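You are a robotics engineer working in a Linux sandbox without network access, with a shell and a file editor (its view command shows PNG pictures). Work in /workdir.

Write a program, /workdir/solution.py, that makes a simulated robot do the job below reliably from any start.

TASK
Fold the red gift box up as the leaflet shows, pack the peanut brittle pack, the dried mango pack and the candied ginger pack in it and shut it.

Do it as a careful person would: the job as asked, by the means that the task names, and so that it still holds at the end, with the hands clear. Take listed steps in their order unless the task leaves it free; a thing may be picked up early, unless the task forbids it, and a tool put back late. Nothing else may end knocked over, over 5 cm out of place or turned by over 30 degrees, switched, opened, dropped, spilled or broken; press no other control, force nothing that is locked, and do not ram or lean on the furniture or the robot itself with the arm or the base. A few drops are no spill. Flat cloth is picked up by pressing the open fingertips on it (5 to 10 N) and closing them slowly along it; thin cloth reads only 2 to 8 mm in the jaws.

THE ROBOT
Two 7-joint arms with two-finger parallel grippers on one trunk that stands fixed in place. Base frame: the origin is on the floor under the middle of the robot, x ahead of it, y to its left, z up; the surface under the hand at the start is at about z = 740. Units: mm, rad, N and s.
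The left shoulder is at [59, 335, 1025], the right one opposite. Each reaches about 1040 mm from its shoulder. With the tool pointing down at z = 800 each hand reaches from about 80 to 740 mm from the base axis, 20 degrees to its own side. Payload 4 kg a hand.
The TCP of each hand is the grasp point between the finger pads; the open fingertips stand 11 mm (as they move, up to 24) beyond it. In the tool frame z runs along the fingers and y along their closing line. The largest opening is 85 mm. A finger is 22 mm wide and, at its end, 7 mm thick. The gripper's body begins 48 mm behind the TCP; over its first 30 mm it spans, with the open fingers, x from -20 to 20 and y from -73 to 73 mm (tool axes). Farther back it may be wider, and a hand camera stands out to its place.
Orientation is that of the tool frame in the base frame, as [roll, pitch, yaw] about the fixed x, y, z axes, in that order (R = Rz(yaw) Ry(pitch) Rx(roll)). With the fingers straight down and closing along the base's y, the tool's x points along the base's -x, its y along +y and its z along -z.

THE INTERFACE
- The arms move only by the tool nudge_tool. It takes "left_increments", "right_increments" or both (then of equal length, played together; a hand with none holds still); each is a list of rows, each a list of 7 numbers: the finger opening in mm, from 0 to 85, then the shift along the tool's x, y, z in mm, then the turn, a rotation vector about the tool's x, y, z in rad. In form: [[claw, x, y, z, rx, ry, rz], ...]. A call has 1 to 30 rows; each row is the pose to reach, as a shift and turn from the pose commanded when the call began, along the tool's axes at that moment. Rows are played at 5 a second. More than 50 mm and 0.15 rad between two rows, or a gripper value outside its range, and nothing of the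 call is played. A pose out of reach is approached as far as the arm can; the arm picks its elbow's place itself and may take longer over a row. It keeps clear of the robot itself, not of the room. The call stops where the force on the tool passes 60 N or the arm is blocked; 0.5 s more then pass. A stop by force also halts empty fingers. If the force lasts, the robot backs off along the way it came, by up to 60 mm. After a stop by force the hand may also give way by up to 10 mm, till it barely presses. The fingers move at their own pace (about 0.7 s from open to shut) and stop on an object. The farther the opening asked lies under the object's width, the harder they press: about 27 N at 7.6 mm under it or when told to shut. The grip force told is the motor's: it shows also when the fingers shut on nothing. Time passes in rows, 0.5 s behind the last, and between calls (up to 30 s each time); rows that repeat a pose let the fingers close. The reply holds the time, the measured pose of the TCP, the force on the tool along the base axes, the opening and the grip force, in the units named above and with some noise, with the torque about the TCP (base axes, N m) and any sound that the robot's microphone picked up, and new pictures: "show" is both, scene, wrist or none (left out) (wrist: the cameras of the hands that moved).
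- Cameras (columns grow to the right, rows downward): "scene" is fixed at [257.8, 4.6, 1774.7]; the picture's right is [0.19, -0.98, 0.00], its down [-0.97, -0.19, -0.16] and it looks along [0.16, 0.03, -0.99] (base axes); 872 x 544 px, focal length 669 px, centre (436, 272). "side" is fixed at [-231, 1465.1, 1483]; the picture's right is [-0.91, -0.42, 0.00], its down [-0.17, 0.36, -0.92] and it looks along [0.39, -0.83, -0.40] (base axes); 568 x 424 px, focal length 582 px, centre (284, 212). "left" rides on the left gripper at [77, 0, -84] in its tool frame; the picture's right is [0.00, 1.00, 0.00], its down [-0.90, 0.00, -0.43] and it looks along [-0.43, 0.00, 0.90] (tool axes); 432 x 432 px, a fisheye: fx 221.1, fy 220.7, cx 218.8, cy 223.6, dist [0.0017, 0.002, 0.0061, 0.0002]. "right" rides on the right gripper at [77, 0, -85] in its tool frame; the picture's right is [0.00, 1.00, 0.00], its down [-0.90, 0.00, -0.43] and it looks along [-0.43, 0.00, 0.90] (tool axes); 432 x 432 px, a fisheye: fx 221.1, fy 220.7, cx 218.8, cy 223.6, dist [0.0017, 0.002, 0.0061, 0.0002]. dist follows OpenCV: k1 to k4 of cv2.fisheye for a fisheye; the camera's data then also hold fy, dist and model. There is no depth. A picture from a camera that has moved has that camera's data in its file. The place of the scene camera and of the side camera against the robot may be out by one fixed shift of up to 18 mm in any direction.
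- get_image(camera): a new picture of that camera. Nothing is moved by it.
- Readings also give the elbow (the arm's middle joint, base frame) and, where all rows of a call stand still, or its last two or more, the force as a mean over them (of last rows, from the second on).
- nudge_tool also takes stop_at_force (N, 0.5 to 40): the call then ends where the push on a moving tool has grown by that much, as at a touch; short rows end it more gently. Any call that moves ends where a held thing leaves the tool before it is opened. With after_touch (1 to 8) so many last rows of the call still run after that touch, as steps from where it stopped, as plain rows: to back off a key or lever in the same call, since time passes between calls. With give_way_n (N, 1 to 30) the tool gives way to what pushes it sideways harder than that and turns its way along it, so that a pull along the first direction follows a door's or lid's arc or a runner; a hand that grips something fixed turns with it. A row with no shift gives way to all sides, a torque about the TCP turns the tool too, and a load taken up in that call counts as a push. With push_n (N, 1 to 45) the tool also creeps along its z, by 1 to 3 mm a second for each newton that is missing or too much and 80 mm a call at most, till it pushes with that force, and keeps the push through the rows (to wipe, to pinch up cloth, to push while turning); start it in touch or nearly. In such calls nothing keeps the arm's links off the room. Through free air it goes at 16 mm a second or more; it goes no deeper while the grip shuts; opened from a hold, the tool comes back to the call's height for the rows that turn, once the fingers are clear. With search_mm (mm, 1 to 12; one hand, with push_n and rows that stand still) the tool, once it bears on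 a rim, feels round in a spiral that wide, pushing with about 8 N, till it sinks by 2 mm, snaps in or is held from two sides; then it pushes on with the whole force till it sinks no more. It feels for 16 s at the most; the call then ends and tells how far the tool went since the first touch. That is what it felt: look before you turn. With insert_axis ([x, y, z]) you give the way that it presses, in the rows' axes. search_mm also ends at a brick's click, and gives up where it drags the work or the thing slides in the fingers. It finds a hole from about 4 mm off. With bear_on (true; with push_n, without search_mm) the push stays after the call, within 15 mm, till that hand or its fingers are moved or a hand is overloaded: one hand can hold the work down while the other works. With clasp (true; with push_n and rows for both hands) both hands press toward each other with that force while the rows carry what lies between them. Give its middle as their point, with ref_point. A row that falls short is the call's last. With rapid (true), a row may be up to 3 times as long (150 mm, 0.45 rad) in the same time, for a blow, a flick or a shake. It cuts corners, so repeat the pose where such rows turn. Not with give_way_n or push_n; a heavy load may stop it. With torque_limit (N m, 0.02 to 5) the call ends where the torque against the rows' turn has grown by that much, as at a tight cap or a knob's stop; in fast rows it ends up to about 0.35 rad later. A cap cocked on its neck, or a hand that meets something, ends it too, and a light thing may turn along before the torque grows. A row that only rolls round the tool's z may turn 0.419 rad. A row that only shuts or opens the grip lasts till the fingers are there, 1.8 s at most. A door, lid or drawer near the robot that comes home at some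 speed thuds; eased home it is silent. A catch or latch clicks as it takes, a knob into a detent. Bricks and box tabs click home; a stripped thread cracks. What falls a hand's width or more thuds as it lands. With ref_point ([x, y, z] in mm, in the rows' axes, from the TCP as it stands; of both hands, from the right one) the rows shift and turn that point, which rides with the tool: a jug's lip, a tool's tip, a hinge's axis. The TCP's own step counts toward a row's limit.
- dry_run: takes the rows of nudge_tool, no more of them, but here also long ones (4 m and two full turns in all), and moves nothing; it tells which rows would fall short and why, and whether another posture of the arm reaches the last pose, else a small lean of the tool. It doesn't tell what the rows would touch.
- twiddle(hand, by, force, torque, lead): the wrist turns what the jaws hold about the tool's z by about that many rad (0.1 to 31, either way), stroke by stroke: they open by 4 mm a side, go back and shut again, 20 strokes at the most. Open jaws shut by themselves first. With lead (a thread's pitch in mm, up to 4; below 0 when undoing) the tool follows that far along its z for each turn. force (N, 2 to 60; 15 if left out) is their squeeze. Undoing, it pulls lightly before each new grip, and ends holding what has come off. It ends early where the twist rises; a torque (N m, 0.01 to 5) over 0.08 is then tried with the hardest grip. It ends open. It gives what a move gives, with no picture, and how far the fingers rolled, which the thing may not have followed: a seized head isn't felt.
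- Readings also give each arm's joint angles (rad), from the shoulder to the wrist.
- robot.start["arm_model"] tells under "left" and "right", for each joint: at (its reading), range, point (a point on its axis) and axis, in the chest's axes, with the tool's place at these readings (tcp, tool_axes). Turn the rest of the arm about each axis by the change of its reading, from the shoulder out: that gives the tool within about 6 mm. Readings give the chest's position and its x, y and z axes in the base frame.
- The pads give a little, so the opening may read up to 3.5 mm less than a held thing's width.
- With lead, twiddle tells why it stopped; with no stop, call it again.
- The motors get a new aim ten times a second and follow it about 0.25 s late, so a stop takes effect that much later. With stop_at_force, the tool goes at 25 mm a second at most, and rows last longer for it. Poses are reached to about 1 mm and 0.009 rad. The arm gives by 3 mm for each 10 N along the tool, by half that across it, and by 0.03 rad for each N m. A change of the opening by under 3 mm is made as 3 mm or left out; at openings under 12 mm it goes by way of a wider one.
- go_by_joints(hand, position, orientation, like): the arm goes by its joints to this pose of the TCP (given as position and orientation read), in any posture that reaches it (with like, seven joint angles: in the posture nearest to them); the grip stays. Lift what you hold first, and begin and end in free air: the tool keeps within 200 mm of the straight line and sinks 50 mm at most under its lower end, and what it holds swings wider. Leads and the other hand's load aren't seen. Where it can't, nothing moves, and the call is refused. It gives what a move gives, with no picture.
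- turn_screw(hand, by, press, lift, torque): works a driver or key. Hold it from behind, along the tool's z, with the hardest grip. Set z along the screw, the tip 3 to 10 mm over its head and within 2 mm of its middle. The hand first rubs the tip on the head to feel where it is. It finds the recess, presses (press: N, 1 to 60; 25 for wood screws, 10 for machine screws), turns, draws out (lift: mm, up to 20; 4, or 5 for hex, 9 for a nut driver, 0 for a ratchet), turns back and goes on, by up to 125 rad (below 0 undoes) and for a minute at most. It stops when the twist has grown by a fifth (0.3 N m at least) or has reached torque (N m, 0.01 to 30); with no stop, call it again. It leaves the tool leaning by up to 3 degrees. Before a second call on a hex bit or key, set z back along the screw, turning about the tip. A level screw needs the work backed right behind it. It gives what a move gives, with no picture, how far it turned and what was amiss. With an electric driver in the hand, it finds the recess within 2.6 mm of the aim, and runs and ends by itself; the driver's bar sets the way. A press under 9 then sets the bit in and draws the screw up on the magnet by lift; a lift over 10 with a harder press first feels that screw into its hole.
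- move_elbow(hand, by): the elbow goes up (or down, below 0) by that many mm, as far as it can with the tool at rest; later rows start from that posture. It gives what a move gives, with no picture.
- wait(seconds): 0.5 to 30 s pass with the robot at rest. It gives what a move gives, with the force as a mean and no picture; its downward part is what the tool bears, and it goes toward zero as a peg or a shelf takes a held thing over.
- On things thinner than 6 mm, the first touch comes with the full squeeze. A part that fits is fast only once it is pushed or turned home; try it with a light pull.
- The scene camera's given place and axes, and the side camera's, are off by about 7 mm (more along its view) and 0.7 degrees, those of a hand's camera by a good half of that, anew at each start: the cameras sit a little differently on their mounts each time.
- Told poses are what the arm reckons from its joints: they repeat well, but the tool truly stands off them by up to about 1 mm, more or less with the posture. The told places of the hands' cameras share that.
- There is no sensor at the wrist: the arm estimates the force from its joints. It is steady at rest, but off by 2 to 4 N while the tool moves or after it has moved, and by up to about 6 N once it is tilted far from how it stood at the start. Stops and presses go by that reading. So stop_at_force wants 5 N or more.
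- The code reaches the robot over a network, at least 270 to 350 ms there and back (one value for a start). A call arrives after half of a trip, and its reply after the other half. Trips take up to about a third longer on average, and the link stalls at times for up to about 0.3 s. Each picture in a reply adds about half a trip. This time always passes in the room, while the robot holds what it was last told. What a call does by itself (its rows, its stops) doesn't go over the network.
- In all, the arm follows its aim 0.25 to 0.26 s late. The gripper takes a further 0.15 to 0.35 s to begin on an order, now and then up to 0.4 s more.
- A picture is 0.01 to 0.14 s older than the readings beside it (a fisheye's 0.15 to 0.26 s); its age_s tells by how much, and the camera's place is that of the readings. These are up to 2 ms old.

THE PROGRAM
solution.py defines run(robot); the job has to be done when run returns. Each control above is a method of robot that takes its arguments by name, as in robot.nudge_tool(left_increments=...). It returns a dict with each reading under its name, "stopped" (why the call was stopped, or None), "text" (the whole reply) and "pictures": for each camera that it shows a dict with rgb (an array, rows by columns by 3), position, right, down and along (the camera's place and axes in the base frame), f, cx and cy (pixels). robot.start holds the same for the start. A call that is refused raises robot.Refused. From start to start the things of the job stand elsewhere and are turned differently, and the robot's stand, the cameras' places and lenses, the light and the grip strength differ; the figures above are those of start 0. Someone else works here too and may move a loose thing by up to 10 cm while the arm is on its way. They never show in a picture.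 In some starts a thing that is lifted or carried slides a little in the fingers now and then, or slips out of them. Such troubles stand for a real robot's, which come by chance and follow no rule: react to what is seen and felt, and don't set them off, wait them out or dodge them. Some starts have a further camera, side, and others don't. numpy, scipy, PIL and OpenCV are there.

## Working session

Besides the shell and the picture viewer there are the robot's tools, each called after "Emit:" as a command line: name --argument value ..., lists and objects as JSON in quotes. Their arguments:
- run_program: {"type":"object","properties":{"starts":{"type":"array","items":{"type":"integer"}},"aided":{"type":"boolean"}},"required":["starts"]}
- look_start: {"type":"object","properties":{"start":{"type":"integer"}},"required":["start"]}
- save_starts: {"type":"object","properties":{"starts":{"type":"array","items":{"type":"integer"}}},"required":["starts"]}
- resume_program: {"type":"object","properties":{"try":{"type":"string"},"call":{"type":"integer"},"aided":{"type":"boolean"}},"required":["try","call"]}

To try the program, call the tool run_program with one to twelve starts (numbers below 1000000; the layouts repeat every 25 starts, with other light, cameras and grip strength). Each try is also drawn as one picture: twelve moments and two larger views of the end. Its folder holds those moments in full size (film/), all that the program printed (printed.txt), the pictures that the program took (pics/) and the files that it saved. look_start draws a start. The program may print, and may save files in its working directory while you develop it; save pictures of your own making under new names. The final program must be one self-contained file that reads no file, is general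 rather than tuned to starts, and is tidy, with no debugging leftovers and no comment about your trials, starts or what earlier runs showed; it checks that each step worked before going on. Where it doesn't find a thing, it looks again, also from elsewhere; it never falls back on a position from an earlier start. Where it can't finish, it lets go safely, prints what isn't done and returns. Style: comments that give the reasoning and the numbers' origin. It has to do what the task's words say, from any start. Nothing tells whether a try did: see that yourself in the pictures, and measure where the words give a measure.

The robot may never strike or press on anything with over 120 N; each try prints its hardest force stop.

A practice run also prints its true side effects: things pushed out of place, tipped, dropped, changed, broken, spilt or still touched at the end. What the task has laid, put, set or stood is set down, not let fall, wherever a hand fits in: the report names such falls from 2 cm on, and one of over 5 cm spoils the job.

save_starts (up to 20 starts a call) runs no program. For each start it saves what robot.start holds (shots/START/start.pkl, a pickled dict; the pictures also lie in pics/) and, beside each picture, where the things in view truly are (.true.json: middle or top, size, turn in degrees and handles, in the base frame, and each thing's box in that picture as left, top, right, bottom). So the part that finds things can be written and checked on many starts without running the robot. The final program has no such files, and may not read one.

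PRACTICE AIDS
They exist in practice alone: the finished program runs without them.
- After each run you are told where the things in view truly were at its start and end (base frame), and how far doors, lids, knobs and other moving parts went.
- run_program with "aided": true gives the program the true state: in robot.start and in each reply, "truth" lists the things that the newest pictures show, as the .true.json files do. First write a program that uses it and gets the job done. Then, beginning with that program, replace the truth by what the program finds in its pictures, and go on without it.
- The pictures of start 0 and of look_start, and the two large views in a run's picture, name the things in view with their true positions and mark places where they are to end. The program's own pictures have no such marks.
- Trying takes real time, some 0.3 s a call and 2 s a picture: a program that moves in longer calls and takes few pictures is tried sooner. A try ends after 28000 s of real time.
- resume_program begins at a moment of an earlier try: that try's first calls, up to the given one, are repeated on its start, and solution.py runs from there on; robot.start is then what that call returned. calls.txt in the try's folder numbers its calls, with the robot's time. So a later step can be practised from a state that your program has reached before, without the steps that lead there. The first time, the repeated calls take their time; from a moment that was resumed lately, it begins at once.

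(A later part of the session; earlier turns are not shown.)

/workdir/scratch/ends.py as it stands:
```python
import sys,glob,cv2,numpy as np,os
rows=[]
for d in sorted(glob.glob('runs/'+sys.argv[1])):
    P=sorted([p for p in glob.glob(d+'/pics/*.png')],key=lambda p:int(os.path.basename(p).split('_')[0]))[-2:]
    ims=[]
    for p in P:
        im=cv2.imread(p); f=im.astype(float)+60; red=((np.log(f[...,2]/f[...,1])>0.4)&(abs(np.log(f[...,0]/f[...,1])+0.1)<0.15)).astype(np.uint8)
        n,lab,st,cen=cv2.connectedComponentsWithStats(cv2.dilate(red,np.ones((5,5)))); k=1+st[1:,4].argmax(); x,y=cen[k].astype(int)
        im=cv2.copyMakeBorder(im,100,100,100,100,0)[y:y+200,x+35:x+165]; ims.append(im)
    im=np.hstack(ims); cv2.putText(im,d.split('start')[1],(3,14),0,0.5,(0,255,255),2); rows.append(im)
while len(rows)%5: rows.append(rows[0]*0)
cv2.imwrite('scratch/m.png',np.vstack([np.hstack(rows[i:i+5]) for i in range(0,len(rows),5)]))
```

Emit:
run_program --starts '[220,221,222,223,224,225,226,227,228,229]'

```text
start 220: the program ran to its end; ended at 895 s after 437 calls; force stops 0; side effects: none; picture: runs/069_start220/film.png
truly, at the start (base frame, mm): red gift box middle [345.0, 207.0, 741.0], turned 171.0 degrees; peanut brittle pack middle [400.0, -228.0, 758.0], turned 83.0 degrees; red gift box inside top [344.0, 205.0, 743.0], turned 171.0 degrees; dried mango pack middle [322.0, -219.0, 758.0], turned 83.0 degrees; candied ginger pack middle [245.0, -210.0, 758.0], turned 83.0 degrees; sweets board middle [322.0, -219.0, 744.0], turned 83.0 degrees; yellow t-shirt middle [691.0, -367.0, 772.0], its own corners (two of the hem, then the upper outer ends) [[589.0, -394.0, 742.0], [678.0, -408.0, 741.0], [764.0, -439.0, 743.0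], [653.0, -273.0, 741.0]], the middle of its top edge [787.0, -333.0, 749.0], 23% lying open; red gift box left side middle [459.0, 188.0, 741.0], turned to 0.0 degrees (shut 90.0, open 0.0); red gift box left lid wing middle [417.0, -2.0, 741.0], turned to 0.0 degrees (shut 90.0, open 0.0); red gift box left front ear middle [475.0, 287.0, 741.0], turned to -0.0 degrees (shut 90.0, open 0.0); red gift box left back ear middle [443.0, 92.0, 741.0], turned to 0.0 degrees (shut 90.0, open 0.0); red gift box lid flap middle [299.0, -69.0, 741.0], turned to 0.0 degrees (shut 90.0, open 0.0); red gift box front wall middle [360.0, 304.0, 741.0], turned to -0.0 degrees (shut 90.0, open 0.0); red gift box back wall middle [329.0, 110.0, 741.0], turned to -0.0 degrees (shut 90.0, open 0.0); red gift box wall top middle [365.0, 331.0, 741.0], turned to -0.0 degrees (shut 90.0, open 0.0); gift box leaflet middle [730.0, 14.0, 873.0], turned -100.0 degrees
truly, at the end (base frame, mm): red gift box middle [392.0, 202.0, 741.0], turned 170.0 degrees; peanut brittle pack middle [439.0, 184.0, 753.0], turned 80.0 degrees; red gift box inside top [392.0, 200.0, 743.0], turned 170.0 degrees; dried mango pack middle [397.0, 197.0, 753.0], turned 80.0 degrees; candied ginger pack middle [335.0, 207.0, 753.0], turned 79.0 degrees; red gift box wall top middle [405.0, 272.0, 790.0], turned to 83.6 degrees (shut 90.0, open 0.0); red gift box right front ear middle [343.0, 283.0, 766.0], turned to 89.6 degrees (shut 90.0, open 0.0); red gift box front wall middle [405.0, 275.0, 766.0], turned to 89.4 degrees (shut 90.0, open 0.0); red gift box lid flap middle [403.0, 264.0, 770.0], turned to 87.2 degrees (shut 90.0, open 0.0); red gift box inner wall middle [404.0, 268.0, 767.0], turned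 to 95.5 degrees (shut 90.0, open 0.0); red gift box right back ear middle [316.0, 144.0, 766.0], turned to 89.4 degrees (shut 90.0, open 0.0); red gift box back wall middle [379.0, 128.0, 766.0], turned to 87.4 degrees (shut 90.0, open 0.0); red gift box left front ear middle [466.0, 261.0, 766.0], turned to 89.6 degrees (shut 90.0, open 0.0); red gift box lid middle [391.0, 195.0, 790.0], turned to 92.4 degrees (shut 90.0, open 0.0); red gift box right lid wing middle [307.0, 213.0, 772.0], turned to 92.9 degrees (shut 90.0, open 0.0); red gift box right side middle [302.0, 218.0, 766.0], turned to 89.5 degrees (shut 90.0, open 0.0)
truly, parts that move: red gift box left side turns from 90 (shut) to 0 (open) degrees: 0 at the start, 0 to 160.1 on the way, 88.8 at the end; red gift box left lid wing turns from 90 (shut) to 0 (open) degrees: 0 at the start, 0 to 164.8 on the way, 93.9 at the end; red gift box left front ear turns from 90 (shut) to 0 (open) degrees: -0 at the start, -76.3 to 148.7 on the way, 89.6 at the end; red gift box left back ear turns from 90 (shut) to 0 (open) degrees: 0 at the start, -76.2 to 146.3 on the way, 89.4 at the end; red gift box lid flap turns from 90 (shut) to 0 (open) degrees: 0 at the start, -6.4 to 128.2 on the way, 87.2 at the end; red gift box front wall turns from 90 (shut) to 0 (open) degrees: -0 at the start, -0.1 to 90.6 on the way, 89.4 at the end; red gift box back wall turns from 90 (shut) to 0 (open) degrees: -0 at the start, -0.9 to 90.6 on the way, 87.4 at the end; red gift box wall top turns from 90 (shut) to 0 (open) degrees: -0 at the start, -1.2 to 83.8 on the way, 83.6 at the end
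packing: stopped in row 5 (right hand): the held thing left the tool; the commanded pose is now the measured one

start 221: the program ran to its end; ended at 840 s after 402 calls; force stops 0; side effects: none; picture: runs/069_start221/film.png
truly, at the start (base frame, mm): red gift box middle [612.0, 246.0, 741.0], turned 178.0 degrees; peanut brittle pack middle [570.0, -182.0, 758.0], turned -175.0 degrees; red gift box inside top [612.0, 245.0, 743.0], turned 178.0 degrees; dried mango pack middle [576.0, -259.0, 758.0], turned -175.0 degrees; candied ginger pack middle [582.0, -337.0, 758.0], turned -175.0 degrees; sweets board middle [576.0, -259.0, 744.0], turned -175.0 degrees; red gift box right back ear middle [494.0, 152.0, 741.0], turned to 0.0 degrees (shut 90.0, open 0.0); red gift box right lid wing middle [501.0, 55.0, 741.0], turned to 0.0 degrees (shut 90.0, open 0.0); yellow t-shirt middle [841.0, -317.0, 772.0], its own corners (two of the hem, then the upper outer ends) [[739.0, -344.0, 742.0], [828.0, -359.0, 741.0], [914.0, -389.0, 743.0], [803.0, -224.0, 741.0]], the middle of its top edge [937.0, -283.0, 749.0], 23% lying open; red gift box lid flap middle [604.0, -33.0, 741.0], turned to 0.0 degrees (shut 90.0, open 0.0); red gift box right side middle [497.0, 250.0, 741.0], turned to 0.0 degrees (shut 90.0, open 0.0); red gift box back wall middle [609.0, 148.0, 741.0], turned to -0.0 degrees (shut 90.0, open 0.0); red gift box lid middle [606.0, 55.0, 741.0], turned to -0.0 degrees (shut 90.0, open 0.0); red gift box right front ear middle [500.0, 350.0, 741.0], turned to -0.0 degrees (shut 90.0, open 0.0); red gift box left lid wing middle [712.0, 49.0, 741.0], turned to 0.0 degrees (shut 90.0, open 0.0); red gift box left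 back ear middle [725.0, 145.0, 741.0], turned to 0.0 degrees (shut 90.0, open 0.0)
truly, at the end (base frame, mm): red gift box middle [547.0, 211.0, 741.0], turned 178.0 degrees; peanut brittle pack middle [600.0, 197.0, 753.0], turned -93.0 degrees; red gift box inside top [547.0, 210.0, 743.0], turned 178.0 degrees; dried mango pack middle [558.0, 204.0, 753.0], turned -93.0 degrees; candied ginger pack middle [492.0, 205.0, 753.0], turned -91.0 degrees; red gift box wall top middle [549.0, 282.0, 790.0], turned to 82.8 degrees (shut 90.0, open 0.0); red gift box right front ear middle [487.0, 284.0, 766.0], turned to 89.6 degrees (shut 90.0, open 0.0); red gift box front wall middle [549.0, 286.0, 766.0], turned to 89.4 degrees (shut 90.0, open 0.0); red gift box inner wall middle [549.0, 279.0, 767.0], turned to 96.3 degrees (shut 90.0, open 0.0); red gift box lid flap middle [549.0, 274.0, 769.0], turned to 86.6 degrees (shut 90.0, open 0.0); red gift box right back ear middle [480.0, 143.0, 766.0], turned to 89.4 degrees (shut 90.0, open 0.0); red gift box back wall middle [544.0, 136.0, 766.0], turned to 87.4 degrees (shut 90.0, open 0.0); red gift box left front ear middle [611.0, 280.0, 766.0], turned to 89.6 degrees (shut 90.0, open 0.0); red gift box lid middle [546.0, 204.0, 789.0], turned to 93.0 degrees (shut 90.0, open 0.0); red gift box right lid wing middle [461.0, 210.0, 771.0], turned to 94.3 degrees (shut 90.0, open 0.0); red gift box right side middle [455.0, 214.0, 766.0], turned to 89.5 degrees (shut 90.0, open 0.0)
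truly, parts that move: red gift box right back ear turns from 90 (shut) to 0 (open) degrees: 0 at the start, -73 to 146.7 on the way, 89.4 at the end; red gift box right lid wing turns from 90 (shut) to 0 (open) degrees: 0 at the start, 0 to 164.9 on the way, 94.3 at the end; red gift box lid flap turns from 90 (shut) to 0 (open) degrees: 0 at the start, -4.4 to 130.9 on the way, 86.6 at the end; red gift box right side turns from 90 (shut) to 0 (open) degrees: 0 at the start, 0 to 159.1 on the way, 89.5 at the end; red gift box back wall turns from 90 (shut) to 0 (open) degrees: -0 at the start, -0.9 to 90.6 on the way, 87.4 at the end; red gift box lid turns from 90 (shut) to 0 (open) degrees: -0 at the start, -3 to 93 on the way, 93 at the end; red gift box right front ear turns from 90 (shut) to 0 (open) degrees: -0 at the start, -73.1 to 148 on the way, 89.6 at the end; red gift box left lid wing turns from 90 (shut) to 0 (open) degrees: 0 at the start, 0 to 161.7 on the way, 92.3 at the end

start 222: the program ran to its end; ended at 853 s after 426 calls; force stops 0; side effects: none; picture: runs/069_start222/film.png
truly, at the start (base frame, mm): red gift box middle [378.0, 314.0, 741.0], turned -147.0 degrees; peanut brittle pack middle [461.0, -219.0, 758.0], turned 42.0 degrees; red gift box inside top [379.0, 312.0, 743.0], turned -147.0 degrees; dried mango pack middle [409.0, -161.0, 758.0], turned 42.0 degrees; candied ginger pack middle [357.0, -103.0, 758.0], turned 42.0 degrees; red gift box left side middle [475.0, 377.0, 741.0], turned to 0.0 degrees (shut 90.0, open 0.0); red gift box left back ear middle [528.0, 295.0, 741.0], turned to 0.0 degrees (shut 90.0, open 0.0); red gift box left front ear middle [421.0, 460.0, 741.0],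 turned to -0.0 degrees (shut 90.0, open 0.0); red gift box back wall middle [432.0, 231.0, 741.0], turned to -0.0 degrees (shut 90.0, open 0.0); red gift box left lid wing middle [572.0, 208.0, 741.0], turned to 0.0 degrees (shut 90.0, open 0.0); red gift box front wall middle [325.0, 396.0, 741.0], turned to -0.0 degrees (shut 90.0, open 0.0); sweets board middle [409.0, -161.0, 744.0], turned 42.0 degrees; red gift box wall top middle [310.0, 419.0, 741.0], turned to -0.0 degrees (shut 90.0, open 0.0); red gift box right lid wing middle [396.0, 93.0, 741.0], turned to 0.0 degrees (shut 90.0, open 0.0); red gift box lid middle [483.0, 153.0, 741.0], turned to -0.0 degrees (shut 90.0, open 0.0); red gift box inner wall middle [295.0, 441.0, 741.0], turned to 0.0 degrees (shut 90.0, open 0.0)
truly, at the end (base frame, mm): red gift box middle [403.0, 276.0, 741.0], turned -173.0 degrees; peanut brittle pack middle [454.0, 274.0, 753.0], turned 98.0 degrees; red gift box inside top [403.0, 274.0, 743.0], turned -173.0 degrees; dried mango pack middle [412.0, 271.0, 753.0], turned 98.0 degrees; candied ginger pack middle [348.0, 264.0, 753.0], turned 97.0 degrees; red gift box wall top middle [393.0, 347.0, 790.0], turned to 82.7 degrees (shut 90.0, open 0.0); red gift box right front ear middle [331.0, 338.0, 766.0], turned to 89.6 degrees (shut 90.0, open 0.0); red gift box front wall middle [393.0, 350.0, 766.0], turned to 89.4 degrees (shut 90.0, open 0.0); red gift box inner wall middle [394.0, 343.0, 767.0], turned to 96.3 degrees (shut 90.0, open 0.0); red gift box lid flap middle [394.0, 338.0, 770.0], turned to 86.9 degrees (shut 90.0, open 0.0); red gift box right back ear middle [348.0, 197.0, 766.0], turned to 89.4 degrees (shut 90.0, open 0.0); red gift box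 back wall middle [412.0, 202.0, 766.0], turned to 87.4 degrees (shut 90.0, open 0.0); red gift box left front ear middle [455.0, 354.0, 766.0], turned to 89.6 degrees (shut 90.0, open 0.0); red gift box lid middle [403.0, 269.0, 789.0], turned to 92.7 degrees (shut 90.0, open 0.0); red gift box right lid wing middle [318.0, 261.0, 771.0], turned to 93.9 degrees (shut 90.0, open 0.0); red gift box right side middle [312.0, 264.0, 766.0], turned to 89.5 degrees (shut 90.0, open 0.0)
truly, parts that move: red gift box left side turns from 90 (shut) to 0 (open) degrees: 0 at the start, 0 to 159.9 on the way, 89.5 at the end; red gift box left back ear turns from 90 (shut) to 0 (open) degrees: 0 at the start, -75.6 to 147.5 on the way, 89.4 at the end; red gift box left front ear turns from 90 (shut) to 0 (open) degrees: -0 at the start, -75.7 to 148.5 on the way, 89.6 at the end; red gift box back wall turns from 90 (shut) to 0 (open) degrees: -0 at the start, -0.9 to 90.5 on the way, 87.4 at the end; red gift box left lid wing turns from 90 (shut) to 0 (open) degrees: 0 at the start, 0 to 162.9 on the way, 92.8 at the end; red gift box front wall turns from 90 (shut) to 0 (open) degrees: -0 at the start, -0.1 to 90.6 on the way, 89.4 at the end; red gift box wall top turns from 90 (shut) to 0 (open) degrees: -0 at the start, -0.9 to 82.9 on the way, 82.7 at the end; red gift box right lid wing turns from 90 (shut) to 0 (open) degrees: 0 at the start, 0 to 164.7 on the way, 93.9 at the end

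start 223: the program ran to its end; ended at 958 s after 454 calls; force stops 0; side effects: none; picture: runs/069_start223/film.png
truly, at the start (base frame, mm): red gift box middle [348.0, 150.0, 741.0], turned -164.0 degrees; peanut brittle pack middle [363.0, -212.0, 758.0], turned 162.0 degrees; red gift box inside top [349.0, 149.0, 743.0], turned -164.0 degrees; dried mango pack middle [339.0, -286.0, 758.0], turned 162.0 degrees; candied ginger pack middle [314.0, -360.0, 758.0], turned 162.0 degrees; gift box leaflet middle [696.0, -33.0, 873.0], turned -103.0 degrees; red gift box left lid wing middle [503.0, -8.0, 741.0], turned to 0.0 degrees (shut 90.0, open 0.0); red gift box left back ear middle [486.0, 88.0, 741.0], turned to 0.0 degrees (shut 90.0, open 0.0); sweets board middle [339.0, -286.0, 744.0], turned 162.0 degrees; red gift box lid middle [401.0, -34.0, 741.0], turned to -0.0 degrees (shut 90.0, open 0.0); red gift box back wall middle [375.0, 56.0, 741.0], turned to -0.0 degrees (shut 90.0, open 0.0); red gift box left side middle [460.0, 182.0, 741.0], turned to 0.0 degrees (shut 90.0, open 0.0); red gift box lid flap middle [425.0, -119.0, 741.0], turned to 0.0 degrees (shut 90.0, open 0.0); yellow t-shirt middle [691.0, -417.0, 772.0], its own corners (two of the hem, then the upper outer ends) [[589.0, -444.0, 742.0], [678.0, -458.0, 741.0], [764.0, -489.0, 743.0], [653.0, -323.0, 741.0]], the middle of its top edge [787.0, -383.0, 749.0], 23% lying open; red gift box right lid wing middle [300.0, -65.0, 741.0], turned to 0.0 degrees (shut 90.0, open 0.0); red gift box left front ear middle [432.0, 278.0, 741.0], turned to -0.0 degrees (shut 90.0, open 0.0)
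truly, at the end (base frame, mm): red gift box middle [412.0, 156.0, 741.0], turned 171.0 degrees; peanut brittle pack middle [461.0, 139.0, 753.0], turned 83.0 degrees; red gift box inside top [412.0, 155.0, 743.0], turned 171.0 degrees; dried mango pack middle [419.0, 150.0, 753.0], turned 83.0 degrees; candied ginger pack middle [357.0, 156.0, 753.0], turned 84.0 degrees; red gift box wall top middle [423.0, 227.0, 790.0], turned to 83.1 degrees (shut 90.0, open 0.0); red gift box right front ear middle [361.0, 236.0, 766.0], turned to 89.6 degrees (shut 90.0, open 0.0); red gift box front wall middle [423.0, 230.0, 766.0], turned to 89.4 degrees (shut 90.0, open 0.0); red gift box lid flap middle [421.0, 218.0, 770.0], turned to 87.1 degrees (shut 90.0, open 0.0); red gift box inner wall middle [422.0, 223.0, 767.0], turned to 96.0 degrees (shut 90.0, open 0.0); red gift box right back ear middle [337.0, 96.0, 766.0], turned to 89.4 degrees (shut 90.0, open 0.0); red gift box back wall middle [401.0, 82.0, 766.0], turned to 87.4 degrees (shut 90.0, open 0.0); red gift box left front ear middle [484.0, 217.0, 766.0], turned to 89.6 degrees (shut 90.0, open 0.0); red gift box lid middle [411.0, 149.0, 790.0], turned to 92.5 degrees (shut 90.0, open 0.0); red gift box right lid wing middle [327.0, 165.0, 771.0], turned to 94.6 degrees (shut 90.0, open 0.0); red gift box right side middle [321.0, 170.0, 766.0], turned to 89.5 degrees (shut 90.0, open 0.0)
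truly, parts that move: red gift box left lid wing turns from 90 (shut) to 0 (open) degrees: 0 at the start, 0 to 164.9 on the way, 94.1 at the end; red gift box left back ear turns from 90 (shut) to 0 (open) degrees: 0 at the start, -75.3 to 145.7 on the way, 89.4 at the end; red gift box lid turns from 90 (shut) to 0 (open) degrees: -0 at the start, -0 to 92.5 on the way, 92.5 at the end; red gift box back wall turns from 90 (shut) to 0 (open) degrees: -0 at the start, -0.9 to 90.6 on the way, 87.4 at the end; red gift box left side turns from 90 (shut) to 0 (open) degrees: 0 at the start, 0 to 159.8 on the way, 88.8 at the end; red gift box lid flap turns from 90 (shut) to 0 (open) degrees: 0 at the start, -5.7 to 129.2 on the way, 87.1 at the end; red gift box right lid wing turns from 90 (shut) to 0 (open) degrees: 0 at the start, 0 to 165.5 on the way, 94.6 at the end; red gift box left front ear turns from 90 (shut) to 0 (open) degrees: -0 at the start, -75.3 to 150 on the way, 89.6 at the end

start 224: the program ran to its end; ended at 867 s after 410 calls; force stops 0; side effects: none; picture: runs/069_start224/film.png
truly, at the start (base frame, mm): red gift box middle [452.0, 236.0, 741.0], turned 164.0 degrees; peanut brittle pack middle [488.0, -197.0, 758.0], turned 74.0 degrees; red gift box inside top [452.0, 235.0, 743.0], turned 164.0 degrees; dried mango pack middle [413.0, -175.0, 758.0], turned 74.0 degrees; candied ginger pack middle [338.0, -154.0, 758.0], turned 74.0 degrees; red gift box left side middle [563.0, 204.0, 741.0], turned to 0.0 degrees (shut 90.0, open 0.0); red gift box front wall middle [480.0, 331.0, 741.0], turned to -0.0 degrees (shut 90.0, open 0.0); red gift box wall top middle [488.0, 357.0, 741.0], turned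 to -0.0 degrees (shut 90.0, open 0.0); red gift box back wall middle [425.0, 142.0, 741.0], turned to -0.0 degrees (shut 90.0, open 0.0); red gift box left front ear middle [592.0, 300.0, 741.0], turned to -0.0 degrees (shut 90.0, open 0.0); red gift box left back ear middle [536.0, 110.0, 741.0], turned to 0.0 degrees (shut 90.0, open 0.0); red gift box inner wall middle [496.0, 383.0, 741.0], turned to 0.0 degrees (shut 90.0, open 0.0); red gift box right side middle [342.0, 269.0, 741.0], turned to 0.0 degrees (shut 90.0, open 0.0); red gift box right front ear middle [370.0, 365.0, 741.0], turned to -0.0 degrees (shut 90.0, open 0.0); sweets board middle [413.0, -175.0, 744.0], turned 74.0 degrees; red gift box right back ear middle [314.0, 175.0, 741.0], turned to 0.0 degrees (shut 90.0, open 0.0)
truly, at the end (base frame, mm): red gift box middle [432.0, 254.0, 741.0], turned 165.0 degrees; peanut brittle pack middle [478.0, 228.0, 753.0], turned 74.0 degrees; red gift box inside top [432.0, 253.0, 743.0], turned 165.0 degrees; dried mango pack middle [439.0, 249.0, 753.0], turned 74.0 degrees; candied ginger pack middle [377.0, 261.0, 753.0], turned 75.0 degrees; red gift box wall top middle [451.0, 323.0, 790.0], turned to 82.7 degrees (shut 90.0, open 0.0); red gift box right front ear middle [391.0, 339.0, 766.0], turned to 89.6 degrees (shut 90.0, open 0.0); red gift box front wall middle [452.0, 326.0, 766.0], turned to 89.4 degrees (shut 90.0, open 0.0); red gift box lid flap middle [449.0, 315.0, 770.0], turned to 87.1 degrees (shut 90.0, open 0.0); red gift box inner wall middle [450.0, 319.0, 767.0], turned to 96.4 degrees (shut 90.0, open 0.0); red gift box right back ear middle [351.0, 203.0, 766.0], turned to 89.4 degrees (shut 90.0, open 0.0); red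 gift box back wall middle [412.0, 182.0, 766.0], turned to 87.4 degrees (shut 90.0, open 0.0); red gift box left front ear middle [511.0, 306.0, 766.0], turned to 89.6 degrees (shut 90.0, open 0.0); red gift box lid middle [430.0, 248.0, 790.0], turned to 92.5 degrees (shut 90.0, open 0.0); red gift box right lid wing middle [349.0, 273.0, 771.0], turned to 94.5 degrees (shut 90.0, open 0.0); red gift box right side middle [344.0, 279.0, 766.0], turned to 89.5 degrees (shut 90.0, open 0.0)
truly, parts that move: red gift box left side turns from 90 (shut) to 0 (open) degrees: 0 at the start, 0 to 160 on the way, 89.5 at the end; red gift box front wall turns from 90 (shut) to 0 (open) degrees: -0 at the start, -0.1 to 90.6 on the way, 89.4 at the end; red gift box wall top turns from 90 (shut) to 0 (open) degrees: -0 at the start, -0 to 82.8 on the way, 82.7 at the end; red gift box back wall turns from 90 (shut) to 0 (open) degrees: -0 at the start, -0.9 to 90.5 on the way, 87.4 at the end; red gift box left front ear turns from 90 (shut) to 0 (open) degrees: -0 at the start, -75.9 to 148.1 on the way, 89.6 at the end; red gift box left back ear turns from 90 (shut) to 0 (open) degrees: 0 at the start, -75.9 to 147.8 on the way, 89.4 at the end; red gift box inner wall turns from 90 (shut) to 0 (open) degrees: 0 at the start, 0 to 123.6 on the way, 96.4 at the end; red gift box right side turns from 90 (shut) to 0 (open) degrees: 0 at the start, 0 to 159.7 on the way, 89.5 at the end

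start 225: the program ran to its end; ended at 816 s after 400 calls; force stops 0; side effects: none; picture: runs/069_start225/film.png
truly, at the start (base frame, mm): red gift box middle [404.0, 297.0, 741.0], turned -175.0 degrees; peanut brittle pack middle [481.0, -138.0, 758.0], turned 163.0 degrees; red gift box inside top [404.0, 295.0, 743.0], turned -175.0 degrees; dried mango pack middle [459.0, -213.0, 758.0], turned 163.0 degrees; candied ginger pack middle [436.0, -288.0, 758.0], turned 163.0 degrees; red gift box left side middle [519.0, 306.0, 741.0], turned to 0.0 degrees (shut 90.0, open 0.0); red gift box left back ear middle [527.0, 209.0, 741.0], turned to 0.0 degrees (shut 90.0, open 0.0); red gift box back wall middle [412.0, 199.0, 741.0], turned to -0.0 degrees (shut 90.0, open 0.0); red gift box left front ear middle [511.0, 406.0, 741.0], turned to -0.0 degrees (shut 90.0, open 0.0); red gift box front wall middle [396.0, 395.0, 741.0], turned to -0.0 degrees (shut 90.0, open 0.0); red gift box left lid wing middle [524.0, 112.0, 741.0], turned to 0.0 degrees (shut 90.0, open 0.0); gift box leaflet middle [726.0, 165.0, 873.0], turned -91.0 degrees; red gift box lid middle [419.0, 106.0, 741.0], turned to -0.0 degrees (shut 90.0, open 0.0); red gift box wall top middle [394.0, 422.0, 741.0], turned to -0.0 degrees (shut 90.0, open 0.0); sweets board middle [459.0, -213.0, 744.0], turned 163.0 degrees; red gift box right side middle [289.0, 288.0, 741.0], turned to 0.0 degrees (shut 90.0, open 0.0)
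truly, at the end (base frame, mm): red gift box middle [424.0, 280.0, 741.0], turned -174.0 degrees; peanut brittle pack middle [475.0, 276.0, 753.0], turned 95.0 degrees; red gift box inside top [424.0, 278.0, 743.0], turned -174.0 degrees; dried mango pack middle [432.0, 275.0, 753.0], turned 95.0 degrees; candied ginger pack middle [369.0, 267.0, 753.0], turned 96.0 degrees; red gift box wall top middle [416.0, 350.0, 790.0], turned to 82.7 degrees (shut 90.0, open 0.0); red gift box right front ear middle [354.0, 343.0, 766.0], turned to 89.6 degrees (shut 90.0, open 0.0); red gift box front wall middle [416.0, 354.0, 766.0], turned to 89.4 degrees (shut 90.0, open 0.0); red gift box lid flap middle [417.0, 342.0, 770.0], turned to 87.1 degrees (shut 90.0, open 0.0); red gift box inner wall middle [417.0, 347.0, 767.0], turned to 96.4 degrees (shut 90.0, open 0.0); red gift box right back ear middle [367.0, 202.0, 766.0], turned to 89.4 degrees (shut 90.0, open 0.0); red gift box back wall middle [432.0, 205.0, 766.0], turned to 87.4 degrees (shut 90.0, open 0.0); red gift box left front ear middle [478.0, 357.0, 766.0], turned to 89.6 degrees (shut 90.0, open 0.0); red gift box lid middle [425.0, 273.0, 790.0], turned to 92.5 degrees (shut 90.0, open 0.0); red gift box right lid wing middle [340.0, 266.0, 771.0], turned to 96.1 degrees (shut 90.0, open 0.0); red gift box right side middle [333.0, 270.0, 766.0], turned to 89.5 degrees (shut 90.0, open 0.0)
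truly, parts that move: red gift box left side turns from 90 (shut) to 0 (open) degrees: 0 at the start, 0 to 159.7 on the way, 89.5 at the end; red gift box left back ear turns from 90 (shut) to 0 (open) degrees: 0 at the start, -74.9 to 148 on the way, 89.4 at the end; red gift box back wall turns from 90 (shut) to 0 (open) degrees: -0 at the start, -0.8 to 90.5 on the way, 87.4 at the end; red gift box left front ear turns from 90 (shut) to 0 (open) degrees: -0 at the start, -75 to 149.2 on the way, 89.6 at the end; red gift box front wall turns from 90 (shut) to 0 (open) degrees: -0 at the start, -0.1 to 90.6 on the way, 89.4 at the end; red gift box left lid wing turns from 90 (shut) to 0 (open) degrees: 0 at the start, 0 to 163.3 on the way, 93 at the end; red gift box lid turns from 90 (shut) to 0 (open) degrees: -0 at the start, -3 to 92.5 on the way, 92.5 at the end; red gift box wall top turns from 90 (shut) to 0 (open) degrees: -0 at the start, -0 to 82.8 on the way, 82.7 at the end

start 226: the program ran to its end; ended at 936 s after 454 calls; force stops 0; side effects: none; picture: runs/069_start226/film.png
truly, at the start (base frame, mm): red gift box middle [509.0, 187.0, 741.0], turned -159.0 degrees; peanut brittle pack middle [654.0, -261.0, 758.0], turned 74.0 degrees; red gift box inside top [509.0, 185.0, 743.0], turned -159.0 degrees; dried mango pack middle [579.0, -239.0, 758.0], turned 74.0 degrees; candied ginger pack middle [504.0, -218.0, 758.0], turned 74.0 degrees; sweets board middle [579.0, -239.0, 744.0], turned 74.0 degrees; red gift box front wall middle [473.0, 278.0, 741.0], turned to -0.0 degrees (shut 90.0, open 0.0); red gift box back wall middle [544.0, 95.0, 741.0], turned to -0.0 degrees (shut 90.0, open 0.0);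 red gift box left side middle [617.0, 229.0, 741.0], turned to 0.0 degrees (shut 90.0, open 0.0); red gift box wall top middle [463.0, 304.0, 741.0], turned to -0.0 degrees (shut 90.0, open 0.0); red gift box right side middle [401.0, 145.0, 741.0], turned to 0.0 degrees (shut 90.0, open 0.0); red gift box inner wall middle [454.0, 329.0, 741.0], turned to 0.0 degrees (shut 90.0, open 0.0); red gift box left front ear middle [580.0, 322.0, 741.0], turned to -0.0 degrees (shut 90.0, open 0.0); red gift box right front ear middle [365.0, 238.0, 741.0], turned to -0.0 degrees (shut 90.0, open 0.0); red gift box left back ear middle [652.0, 137.0, 741.0], turned to 0.0 degrees (shut 90.0, open 0.0); red gift box right back ear middle [437.0, 54.0, 741.0], turned to 0.0 degrees (shut 90.0, open 0.0)
truly, at the end (base frame, mm): red gift box middle [537.0, 187.0, 741.0], turned 172.0 degrees; peanut brittle pack middle [586.0, 166.0, 753.0], turned 81.0 degrees; red gift box inside top [537.0, 186.0, 743.0], turned 172.0 degrees; dried mango pack middle [545.0, 179.0, 753.0], turned 82.0 degrees; candied ginger pack middle [482.0, 185.0, 753.0], turned 83.0 degrees; red gift box wall top middle [547.0, 258.0, 790.0], turned to 81.8 degrees (shut 90.0, open 0.0); red gift box right front ear middle [486.0, 266.0, 766.0], turned to 89.6 degrees (shut 90.0, open 0.0); red gift box front wall middle [548.0, 261.0, 766.0], turned to 89.5 degrees (shut 90.0, open 0.0); red gift box inner wall middle [547.0, 254.0, 767.0], turned to 97.3 degrees (shut 90.0, open 0.0); red gift box lid flap middle [546.0, 249.0, 769.0], turned to 86.8 degrees (shut 90.0, open 0.0); red gift box right back ear middle [463.0, 126.0, 766.0], turned to 89.4 degrees (shut 90.0, open 0.0); red gift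 box back wall middle [527.0, 113.0, 766.0], turned to 87.4 degrees (shut 90.0, open 0.0); red gift box left front ear middle [609.0, 248.0, 766.0], turned to 89.6 degrees (shut 90.0, open 0.0); red gift box lid middle [536.0, 180.0, 789.0], turned to 92.9 degrees (shut 90.0, open 0.0); red gift box right lid wing middle [452.0, 195.0, 771.0], turned to 93.6 degrees (shut 90.0, open 0.0); red gift box left back ear middle [591.0, 108.0, 766.0], turned to 89.4 degrees (shut 90.0, open 0.0)
truly, parts that move: red gift box front wall turns from 90 (shut) to 0 (open) degrees: -0 at the start, -0 to 90.7 on the way, 89.5 at the end; red gift box back wall turns from 90 (shut) to 0 (open) degrees: -0 at the start, -0.8 to 90.6 on the way, 87.4 at the end; red gift box left side turns from 90 (shut) to 0 (open) degrees: 0 at the start, 0 to 158.9 on the way, 88.7 at the end; red gift box wall top turns from 90 (shut) to 0 (open) degrees: -0 at the start, -0 to 81.9 on the way, 81.8 at the end; red gift box right side turns from 90 (shut) to 0 (open) degrees: 0 at the start, 0 to 159.7 on the way, 89.5 at the end; red gift box inner wall turns from 90 (shut) to 0 (open) degrees: 0 at the start, 0 to 124.3 on the way, 97.3 at the end; red gift box left front ear turns from 90 (shut) to 0 (open) degrees: -0 at the start, -72.2 to 149 on the way, 89.6 at the end; red gift box right front ear turns from 90 (shut) to 0 (open) degrees: -0 at the start, -75 to 150.1 on the way, 89.6 at the end
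packing: the pack is not where it was seen

start 227: the program ran to its end; ended at 887 s after 433 calls; force stops 0; side effects: none; picture: runs/069_start227/film.png
truly, at the start (base frame, mm): red gift box middle [337.0, 224.0, 741.0], turned 4.0 degrees; peanut brittle pack middle [291.0, -127.0, 758.0], turned -113.0 degrees; red gift box inside top [337.0, 226.0, 743.0], turned 4.0 degrees; dried mango pack middle [363.0, -157.0, 758.0], turned -113.0 degrees; candied ginger pack middle [435.0, -187.0, 758.0], turned -113.0 degrees; sweets board middle [363.0, -157.0, 744.0], turned -113.0 degrees; red gift box right back ear middle [446.0, 329.0, 741.0], turned to 0.0 degrees (shut 90.0, open 0.0); red gift box right side middle [453.0, 232.0, 741.0], turned to 0.0 degrees (shut 90.0, open 0.0); gift box leaflet middle [674.0, 181.0, 873.0], turned -109.0 degrees; red gift box back wall middle [331.0, 322.0, 741.0], turned to -0.0 degrees (shut 90.0, open 0.0); red gift box right lid wing middle [429.0, 425.0, 741.0], turned to 0.0 degrees (shut 90.0, open 0.0); red gift box right front ear middle [459.0, 132.0, 741.0], turned to -0.0 degrees (shut 90.0, open 0.0); red gift box inner wall middle [347.0, 72.0, 741.0], turned to 0.0 degrees (shut 90.0, open 0.0); red gift box lid middle [325.0, 415.0, 741.0], turned to -0.0 degrees (shut 90.0, open 0.0); red gift box front wall middle [344.0, 126.0, 741.0], turned to -0.0 degrees (shut 90.0, open 0.0); red gift box wall top middle [346.0, 98.0, 741.0], turned to -0.0 degrees (shut 90.0, open 0.0)
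truly, at the end (base frame, mm): red gift box middle [385.0, 250.0, 741.0], turned -12.0 degrees; peanut brittle pack middle [435.0, 245.0, 753.0], turned -102.0 degrees; red gift box inside top [385.0, 251.0, 743.0], turned -12.0 degrees; dried mango pack middle [393.0, 252.0, 753.0], turned -102.0 degrees; candied ginger pack middle [332.0, 267.0, 753.0], turned -101.0 degrees; red gift box wall top middle [370.0, 180.0, 790.0], turned to 84.4 degrees (shut 90.0, open 0.0); red gift box left front ear middle [309.0, 193.0, 766.0], turned to 89.6 degrees (shut 90.0, open 0.0); red gift box front wall middle [369.0, 177.0, 766.0], turned to 89.4 degrees (shut 90.0, open 0.0); red gift box inner wall middle [371.0, 184.0, 767.0], turned to 94.7 degrees (shut 90.0, open 0.0); red gift box lid flap middle [372.0, 188.0, 769.0], turned to 86.7 degrees (shut 90.0, open 0.0); red gift box left back ear middle [336.0, 333.0, 766.0], turned to 89.4 degrees (shut 90.0, open 0.0); red gift box back wall middle [400.0, 323.0, 766.0], turned to 87.4 degrees (shut 90.0, open 0.0); red gift box right front ear middle [431.0, 167.0, 766.0], turned to 89.6 degrees (shut 90.0, open 0.0); red gift box lid middle [386.0, 257.0, 789.0], turned to 93.0 degrees (shut 90.0, open 0.0); red gift box left lid wing middle [301.0, 272.0, 771.0], turned to 92.9 degrees (shut 90.0, open 0.0); red gift box left side middle [295.0, 269.0, 766.0], turned to 89.5 degrees (shut 90.0, open 0.0)
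truly, parts that move: red gift box right back ear turns from 90 (shut) to 0 (open) degrees: 0 at the start, -76 to 146.4 on the way, 89.4 at the end; red gift box right side turns from 90 (shut) to 0 (open) degrees: 0 at the start, 0 to 160.1 on the way, 88.9 at the end; red gift box back wall turns from 90 (shut) to 0 (open) degrees: -0 at the start, -0.7 to 90.5 on the way, 87.4 at the end; red gift box right lid wing turns from 90 (shut) to 0 (open) degrees: 0 at the start, 0 to 164.1 on the way, 93.7 at the end; red gift box right front ear turns from 90 (shut) to 0 (open) degrees: -0 at the start, -76 to 149.2 on the way, 89.6 at the end; red gift box inner wall turns from 90 (shut) to 0 (open) degrees: 0 at the start, 0 to 125.1 on the way, 94.7 at the end; red gift box lid turns from 90 (shut) to 0 (open) degrees: -0 at the start, -0.1 to 93.1 on the way, 93 at the end; red gift box front wall turns from 90 (shut) to 0 (open) degrees: -0 at the start, -0.1 to 90.7 on the way, 89.4 at the end
folding the near wing: the edge slid off the pad

start 228: the program ran to its end; ended at 837 s after 393 calls; force stops 0; side effects: none; picture: runs/069_start228/film.png
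truly, at the start (base frame, mm): red gift box middle [492.0, 104.0, 741.0], turned 179.0 degrees; peanut brittle pack middle [471.0, -300.0, 758.0], turned -119.0 degrees; red gift box inside top [492.0, 103.0, 743.0], turned 179.0 degrees; dried mango pack middle [539.0, -338.0, 758.0], turned -119.0 degrees; candied ginger pack middle [607.0, -376.0, 758.0], turned -119.0 degrees; sweets board middle [539.0, -338.0, 744.0], turned -119.0 degrees; red gift box right side middle [377.0, 107.0, 741.0], turned to 0.0 degrees (shut 90.0, open 0.0); red gift box front wall middle [495.0, 203.0, 741.0], turned to -0.0 degrees (shut 90.0, open 0.0); red gift box lid flap middle [486.0, -175.0, 741.0], turned to 0.0 degrees (shut 90.0, open 0.0); red gift box back wall middle [490.0, 6.0, 741.0], turned to -0.0 degrees (shut 90.0, open 0.0); red gift box right front ear middle [379.0, 207.0, 741.0], turned to -0.0 degrees (shut 90.0, open 0.0); red gift box right back ear middle [375.0, 9.0, 741.0], turned to 0.0 degrees (shut 90.0, open 0.0); red gift box wall top middle [495.0, 230.0, 741.0], turned to -0.0 degrees (shut 90.0, open 0.0); red gift box inner wall middle [496.0, 257.0, 741.0], turned to 0.0 degrees (shut 90.0, open 0.0); red gift box left side middle [608.0, 102.0, 741.0], turned to 0.0 degrees (shut 90.0, open 0.0); red gift box left front ear middle [610.0, 202.0, 741.0], turned to -0.0 degrees (shut 90.0, open 0.0)
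truly, at the end (base frame, mm): red gift box middle [512.0, 102.0, 741.0], turned 177.0 degrees; peanut brittle pack middle [562.0, 87.0, 753.0], turned -93.0 degrees; red gift box inside top [512.0, 100.0, 743.0], turned 177.0 degrees; dried mango pack middle [519.0, 94.0, 753.0], turned -93.0 degrees; candied ginger pack middle [457.0, 95.0, 753.0], turned -93.0 degrees; red gift box wall top middle [516.0, 173.0, 790.0], turned to 84.6 degrees (shut 90.0, open 0.0); red gift box right front ear middle [453.0, 176.0, 766.0], turned to 89.6 degrees (shut 90.0, open 0.0); red gift box front wall middle [516.0, 176.0, 766.0], turned to 89.4 degrees (shut 90.0, open 0.0); red gift box inner wall middle [515.0, 169.0, 767.0], turned to 94.5 degrees (shut 90.0, open 0.0); red gift box lid flap middle [515.0, 165.0, 763.0], turned to 86.8 degrees (shut 90.0, open 0.0); red gift box right back ear middle [444.0, 34.0, 766.0], turned to 89.5 degrees (shut 90.0, open 0.0); red gift box back wall middle [509.0, 28.0, 766.0], turned to 89.4 degrees (shut 90.0, open 0.0); red gift box left front ear middle [578.0, 170.0, 766.0], turned to 89.6 degrees (shut 90.0, open 0.0); red gift box lid middle [512.0, 97.0, 786.0], turned to 93.2 degrees (shut 90.0, open 0.0); red gift box right side middle [421.0, 106.0, 766.0], turned to 89.5 degrees (shut 90.0, open 0.0); red gift box right lid wing middle [426.0, 103.0, 768.0], turned to 93.0 degrees (shut 90.0, open 0.0)
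truly, parts that move: red gift box right side turns from 90 (shut) to 0 (open) degrees: 0 at the start, 0 to 159.7 on the way, 89.5 at the end; red gift box front wall turns from 90 (shut) to 0 (open) degrees: -0 at the start, -0.1 to 90.6 on the way, 89.4 at the end; red gift box lid flap turns from 90 (shut) to 0 (open) degrees: 0 at the start, -5.2 to 130 on the way, 86.8 at the end; red gift box back wall turns from 90 (shut) to 0 (open) degrees: -0 at the start, -0.9 to 90.5 on the way, 89.4 at the end; red gift box right front ear turns from 90 (shut) to 0 (open) degrees: -0 at the start, -75 to 151.2 on the way, 89.6 at the end; red gift box right back ear turns from 90 (shut) to 0 (open) degrees: 0 at the start, -75 to 148.1 on the way, 89.5 at the end; red gift box wall top turns from 90 (shut) to 0 (open) degrees: -0 at the start, -0 to 84.8 on the way, 84.6 at the end; red gift box inner wall turns from 90 (shut) to 0 (open) degrees: 0 at the start, 0 to 125 on the way, 94.5 at the end

start 229: the program ran to its end; ended at 812 s after 397 calls; force stops 0; side effects: none; picture: runs/069_start229/film.png
truly, at the start (base frame, mm): red gift box middle [354.0, 330.0, 741.0], turned 1.0 degrees; peanut brittle pack middle [269.0, -214.0, 758.0], turned -50.0 degrees; red gift box inside top [354.0, 332.0, 743.0], turned 1.0 degrees; dried mango pack middle [329.0, -164.0, 758.0], turned -50.0 degrees; candied ginger pack middle [388.0, -113.0, 758.0], turned -50.0 degrees; red gift box right side middle [470.0, 332.0, 741.0], turned to 0.0 degrees (shut 90.0, open 0.0); gift box leaflet middle [661.0, 122.0, 873.0], turned -107.0 degrees; red gift box right front ear middle [471.0, 232.0, 741.0], turned to -0.0 degrees (shut 90.0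, open 0.0); red gift box right back ear middle [468.0, 430.0, 741.0], turned to 0.0 degrees (shut 90.0, open 0.0); red gift box front wall middle [355.0, 232.0, 741.0], turned to -0.0 degrees (shut 90.0, open 0.0); red gift box back wall middle [352.0, 428.0, 741.0], turned to -0.0 degrees (shut 90.0, open 0.0); red gift box wall top middle [356.0, 204.0, 741.0], turned to -0.0 degrees (shut 90.0, open 0.0); red gift box inner wall middle [356.0, 177.0, 741.0], turned to 0.0 degrees (shut 90.0, open 0.0); sweets board middle [329.0, -164.0, 744.0], turned -50.0 degrees; red gift box left side middle [238.0, 328.0, 741.0], turned to 0.0 degrees (shut 90.0, open 0.0); red gift box right lid wing middle [456.0, 526.0, 741.0], turned to 0.0 degrees (shut 90.0, open 0.0)
truly, at the end (base frame, mm): red gift box middle [387.0, 228.0, 741.0], turned -12.0 degrees; peanut brittle pack middle [437.0, 222.0, 753.0], turned -102.0 degrees; red gift box inside top [388.0, 229.0, 743.0], turned -12.0 degrees; dried mango pack middle [395.0, 230.0, 753.0], turned -102.0 degrees; candied ginger pack middle [335.0, 245.0, 753.0], turned -102.0 degrees; red gift box wall top middle [372.0, 158.0, 790.0], turned to 88.2 degrees (shut 90.0, open 0.0); red gift box left front ear middle [311.0, 171.0, 766.0], turned to 89.6 degrees (shut 90.0, open 0.0); red gift box front wall middle [372.0, 155.0, 766.0], turned to 89.4 degrees (shut 90.0, open 0.0); red gift box lid flap middle [374.0, 166.0, 771.0], turned to 87.2 degrees (shut 90.0, open 0.0); red gift box inner wall middle [373.0, 162.0, 766.0], turned to 91.0 degrees (shut 90.0, open 0.0); red gift box left back ear middle [339.0, 311.0, 766.0], turned to 89.4 degrees (shut 90.0, open 0.0); red gift box back wall middle [403.0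, 301.0, 766.0], turned to 87.4 degrees (shut 90.0, open 0.0); red gift box right front ear middle [434.0, 145.0, 766.0], turned to 89.6 degrees (shut 90.0, open 0.0); red gift box lid middle [389.0, 235.0, 790.0], turned to 92.3 degrees (shut 90.0, open 0.0); red gift box left lid wing middle [304.0, 250.0, 772.0], turned to 93.5 degrees (shut 90.0, open 0.0); red gift box left side middle [298.0, 247.0, 766.0], turned to 89.5 degrees (shut 90.0, open 0.0)
truly, parts that move: red gift box right side turns from 90 (shut) to 0 (open) degrees: 0 at the start, 0 to 160.1 on the way, 89.1 at the end; red gift box right front ear turns from 90 (shut) to 0 (open) degrees: -0 at the start, -76.2 to 149 on the way, 89.6 at the end; red gift box right back ear turns from 90 (shut) to 0 (open) degrees: 0 at the start, -76.1 to 149.2 on the way, 89.4 at the end; red gift box front wall turns from 90 (shut) to 0 (open) degrees: -0 at the start, -0.1 to 90.6 on the way, 89.4 at the end; red gift box back wall turns from 90 (shut) to 0 (open) degrees: -0 at the start, -0.5 to 90.5 on the way, 87.4 at the end; red gift box wall top turns from 90 (shut) to 0 (open) degrees: -0 at the start, -0.4 to 89.9 on the way, 88.2 at the end; red gift box inner wall turns from 90 (shut) to 0 (open) degrees: 0 at the start, 0 to 125.1 on the way, 91 at the end; red gift box left side turns from 90 (shut) to 0 (open) degrees: 0 at the start, 0 to 159.9 on the way, 89.5 at the end
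```

```bash
cd /workdir; python3 scratch/ends.py '069_*'; for d in runs/069_*; do echo $d; cat $d/printed.txt; done
```

```text
runs/069_start220
packing: stopped in row 5 (right hand): the held thing left the tool; the commanded pose is now the measured one
runs/069_start221
runs/069_start222
runs/069_start223
runs/069_start224
runs/069_start225
runs/069_start226
packing: the pack is not where it was seen
runs/069_start227
folding the near wing: the edge slid off the pad
runs/069_start228
runs/069_start229
```

View /workdir/scratch/m.png

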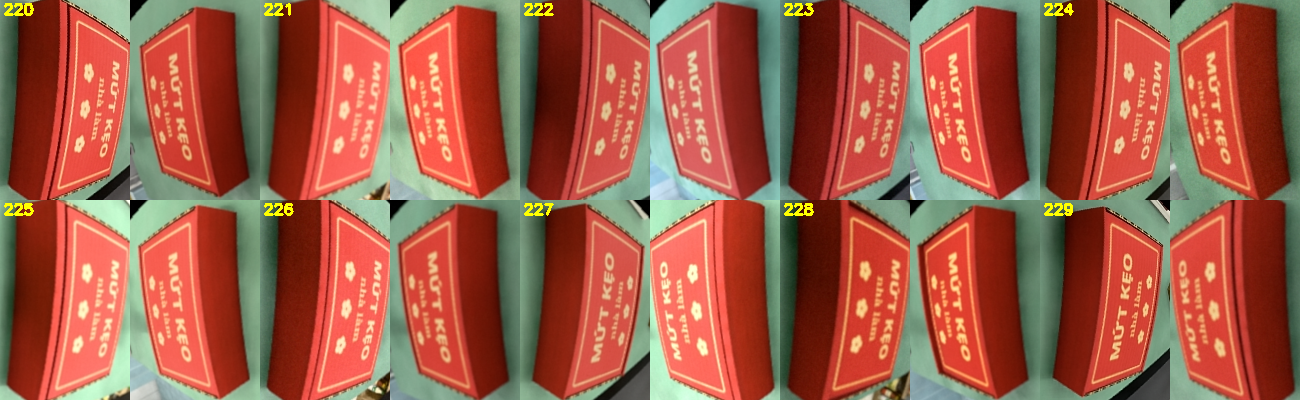

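```bash
cd /workdir; ls runs/069_start220 runs/069_start220/pics | head -120; grep -n "held thing\|thud" runs/069_start220/calls.txt | head; ls scratch | head -80
```

```text
runs/069_start220:
calls.txt
film
film.png
pics
printed.txt
solution.py

runs/069_start220/pics:
000_left.json
000_left.png
000_right.json
000_right.png
000_scene.json
000_scene.png
000_side.json
000_side.png
007_left.json
007_left.png
008_right.json
008_right.png
011_left.json
011_left.png
012_right.json
012_right.png
014_left.json
014_left.png
015_right.json
015_right.png
018_left.json
018_left.png
019_right.json
019_right.png
023_left.json
023_left.png
024_right.json
024_right.png
032_left.json
032_left.png
033_right.json
033_right.png
036_left.json
036_left.png
037_right.json
037_right.png
043_left.json
043_left.png
044_right.json
044_right.png
061_left.json
061_left.png
062_right.json
062_right.png
064_left.json
064_left.png
065_right.json
065_right.png
071_left.json
071_left.png
072_right.json
072_right.png
088_left.json
088_left.png
089_right.json
089_right.png
092_left.json
092_left.png
093_right.json
093_right.png
098_left.json
098_left.png
099_right.json
099_right.png
113_left.json
113_left.png
114_right.json
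114_right.png
117_left.json
117_left.png
118_right.json
118_right.png
124_left.json
124_left.png
125_right.json
125_right.png
139_left.json
139_left.png
140_right.json
140_right.png
143_left.json
143_left.png
144_right.json
144_right.png
149_left.json
149_left.png
150_right.json
150_right.png
167_left.json
167_left.png
168_right.json
168_right.png
170_left.json
170_left.png
171_right.json
171_right.png
176_left.json
176_left.png
178_right.json
178_right.png
208_left.json
208_left.png
209_right.json
209_right.png
212_left.json
212_left.png
215_left.json
215_left.png
218_right.json
218_right.png
220_right.json
a.png
build.sh
cal.pkl
cam.py
chroma.py
dd.py
dpics.py
ends.py
evdrop.py
evgreen.py
evin.py
evlook.py
evpack.py
evslack.py
evtumb.py
kin.py
last.sh
lay.py
lay0.pkl
lay1.pkl
lay10.pkl
lay11.pkl
lay12.pkl
lay13.pkl
lay14.pkl
lay15.pkl
lay16.pkl
lay17.pkl
lay18.pkl
lay19.pkl
lay2.pkl
lay20.pkl
lay21.pkl
lay22.pkl
lay23.pkl
lay24.pkl
lay3.pkl
lay4.pkl
lay5.pkl
lay6.pkl
lay7.pkl
lay8.pkl
lay9.pkl
lookstat.py
m.png
masks.py
minima.py
mock.py
mont.py
ov.py
packpics.py
pics.py
pk.py
posture.py
relook.py
replay.py
speck.py
stock3.py
stock4.py
sub.py
swing.py
t1.py
t48.png
t48.py
top.py
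unaided.py
unused.py
v1.py
v2.py
v3.py
v4.py
v5.py
v6.py
wood.py
```

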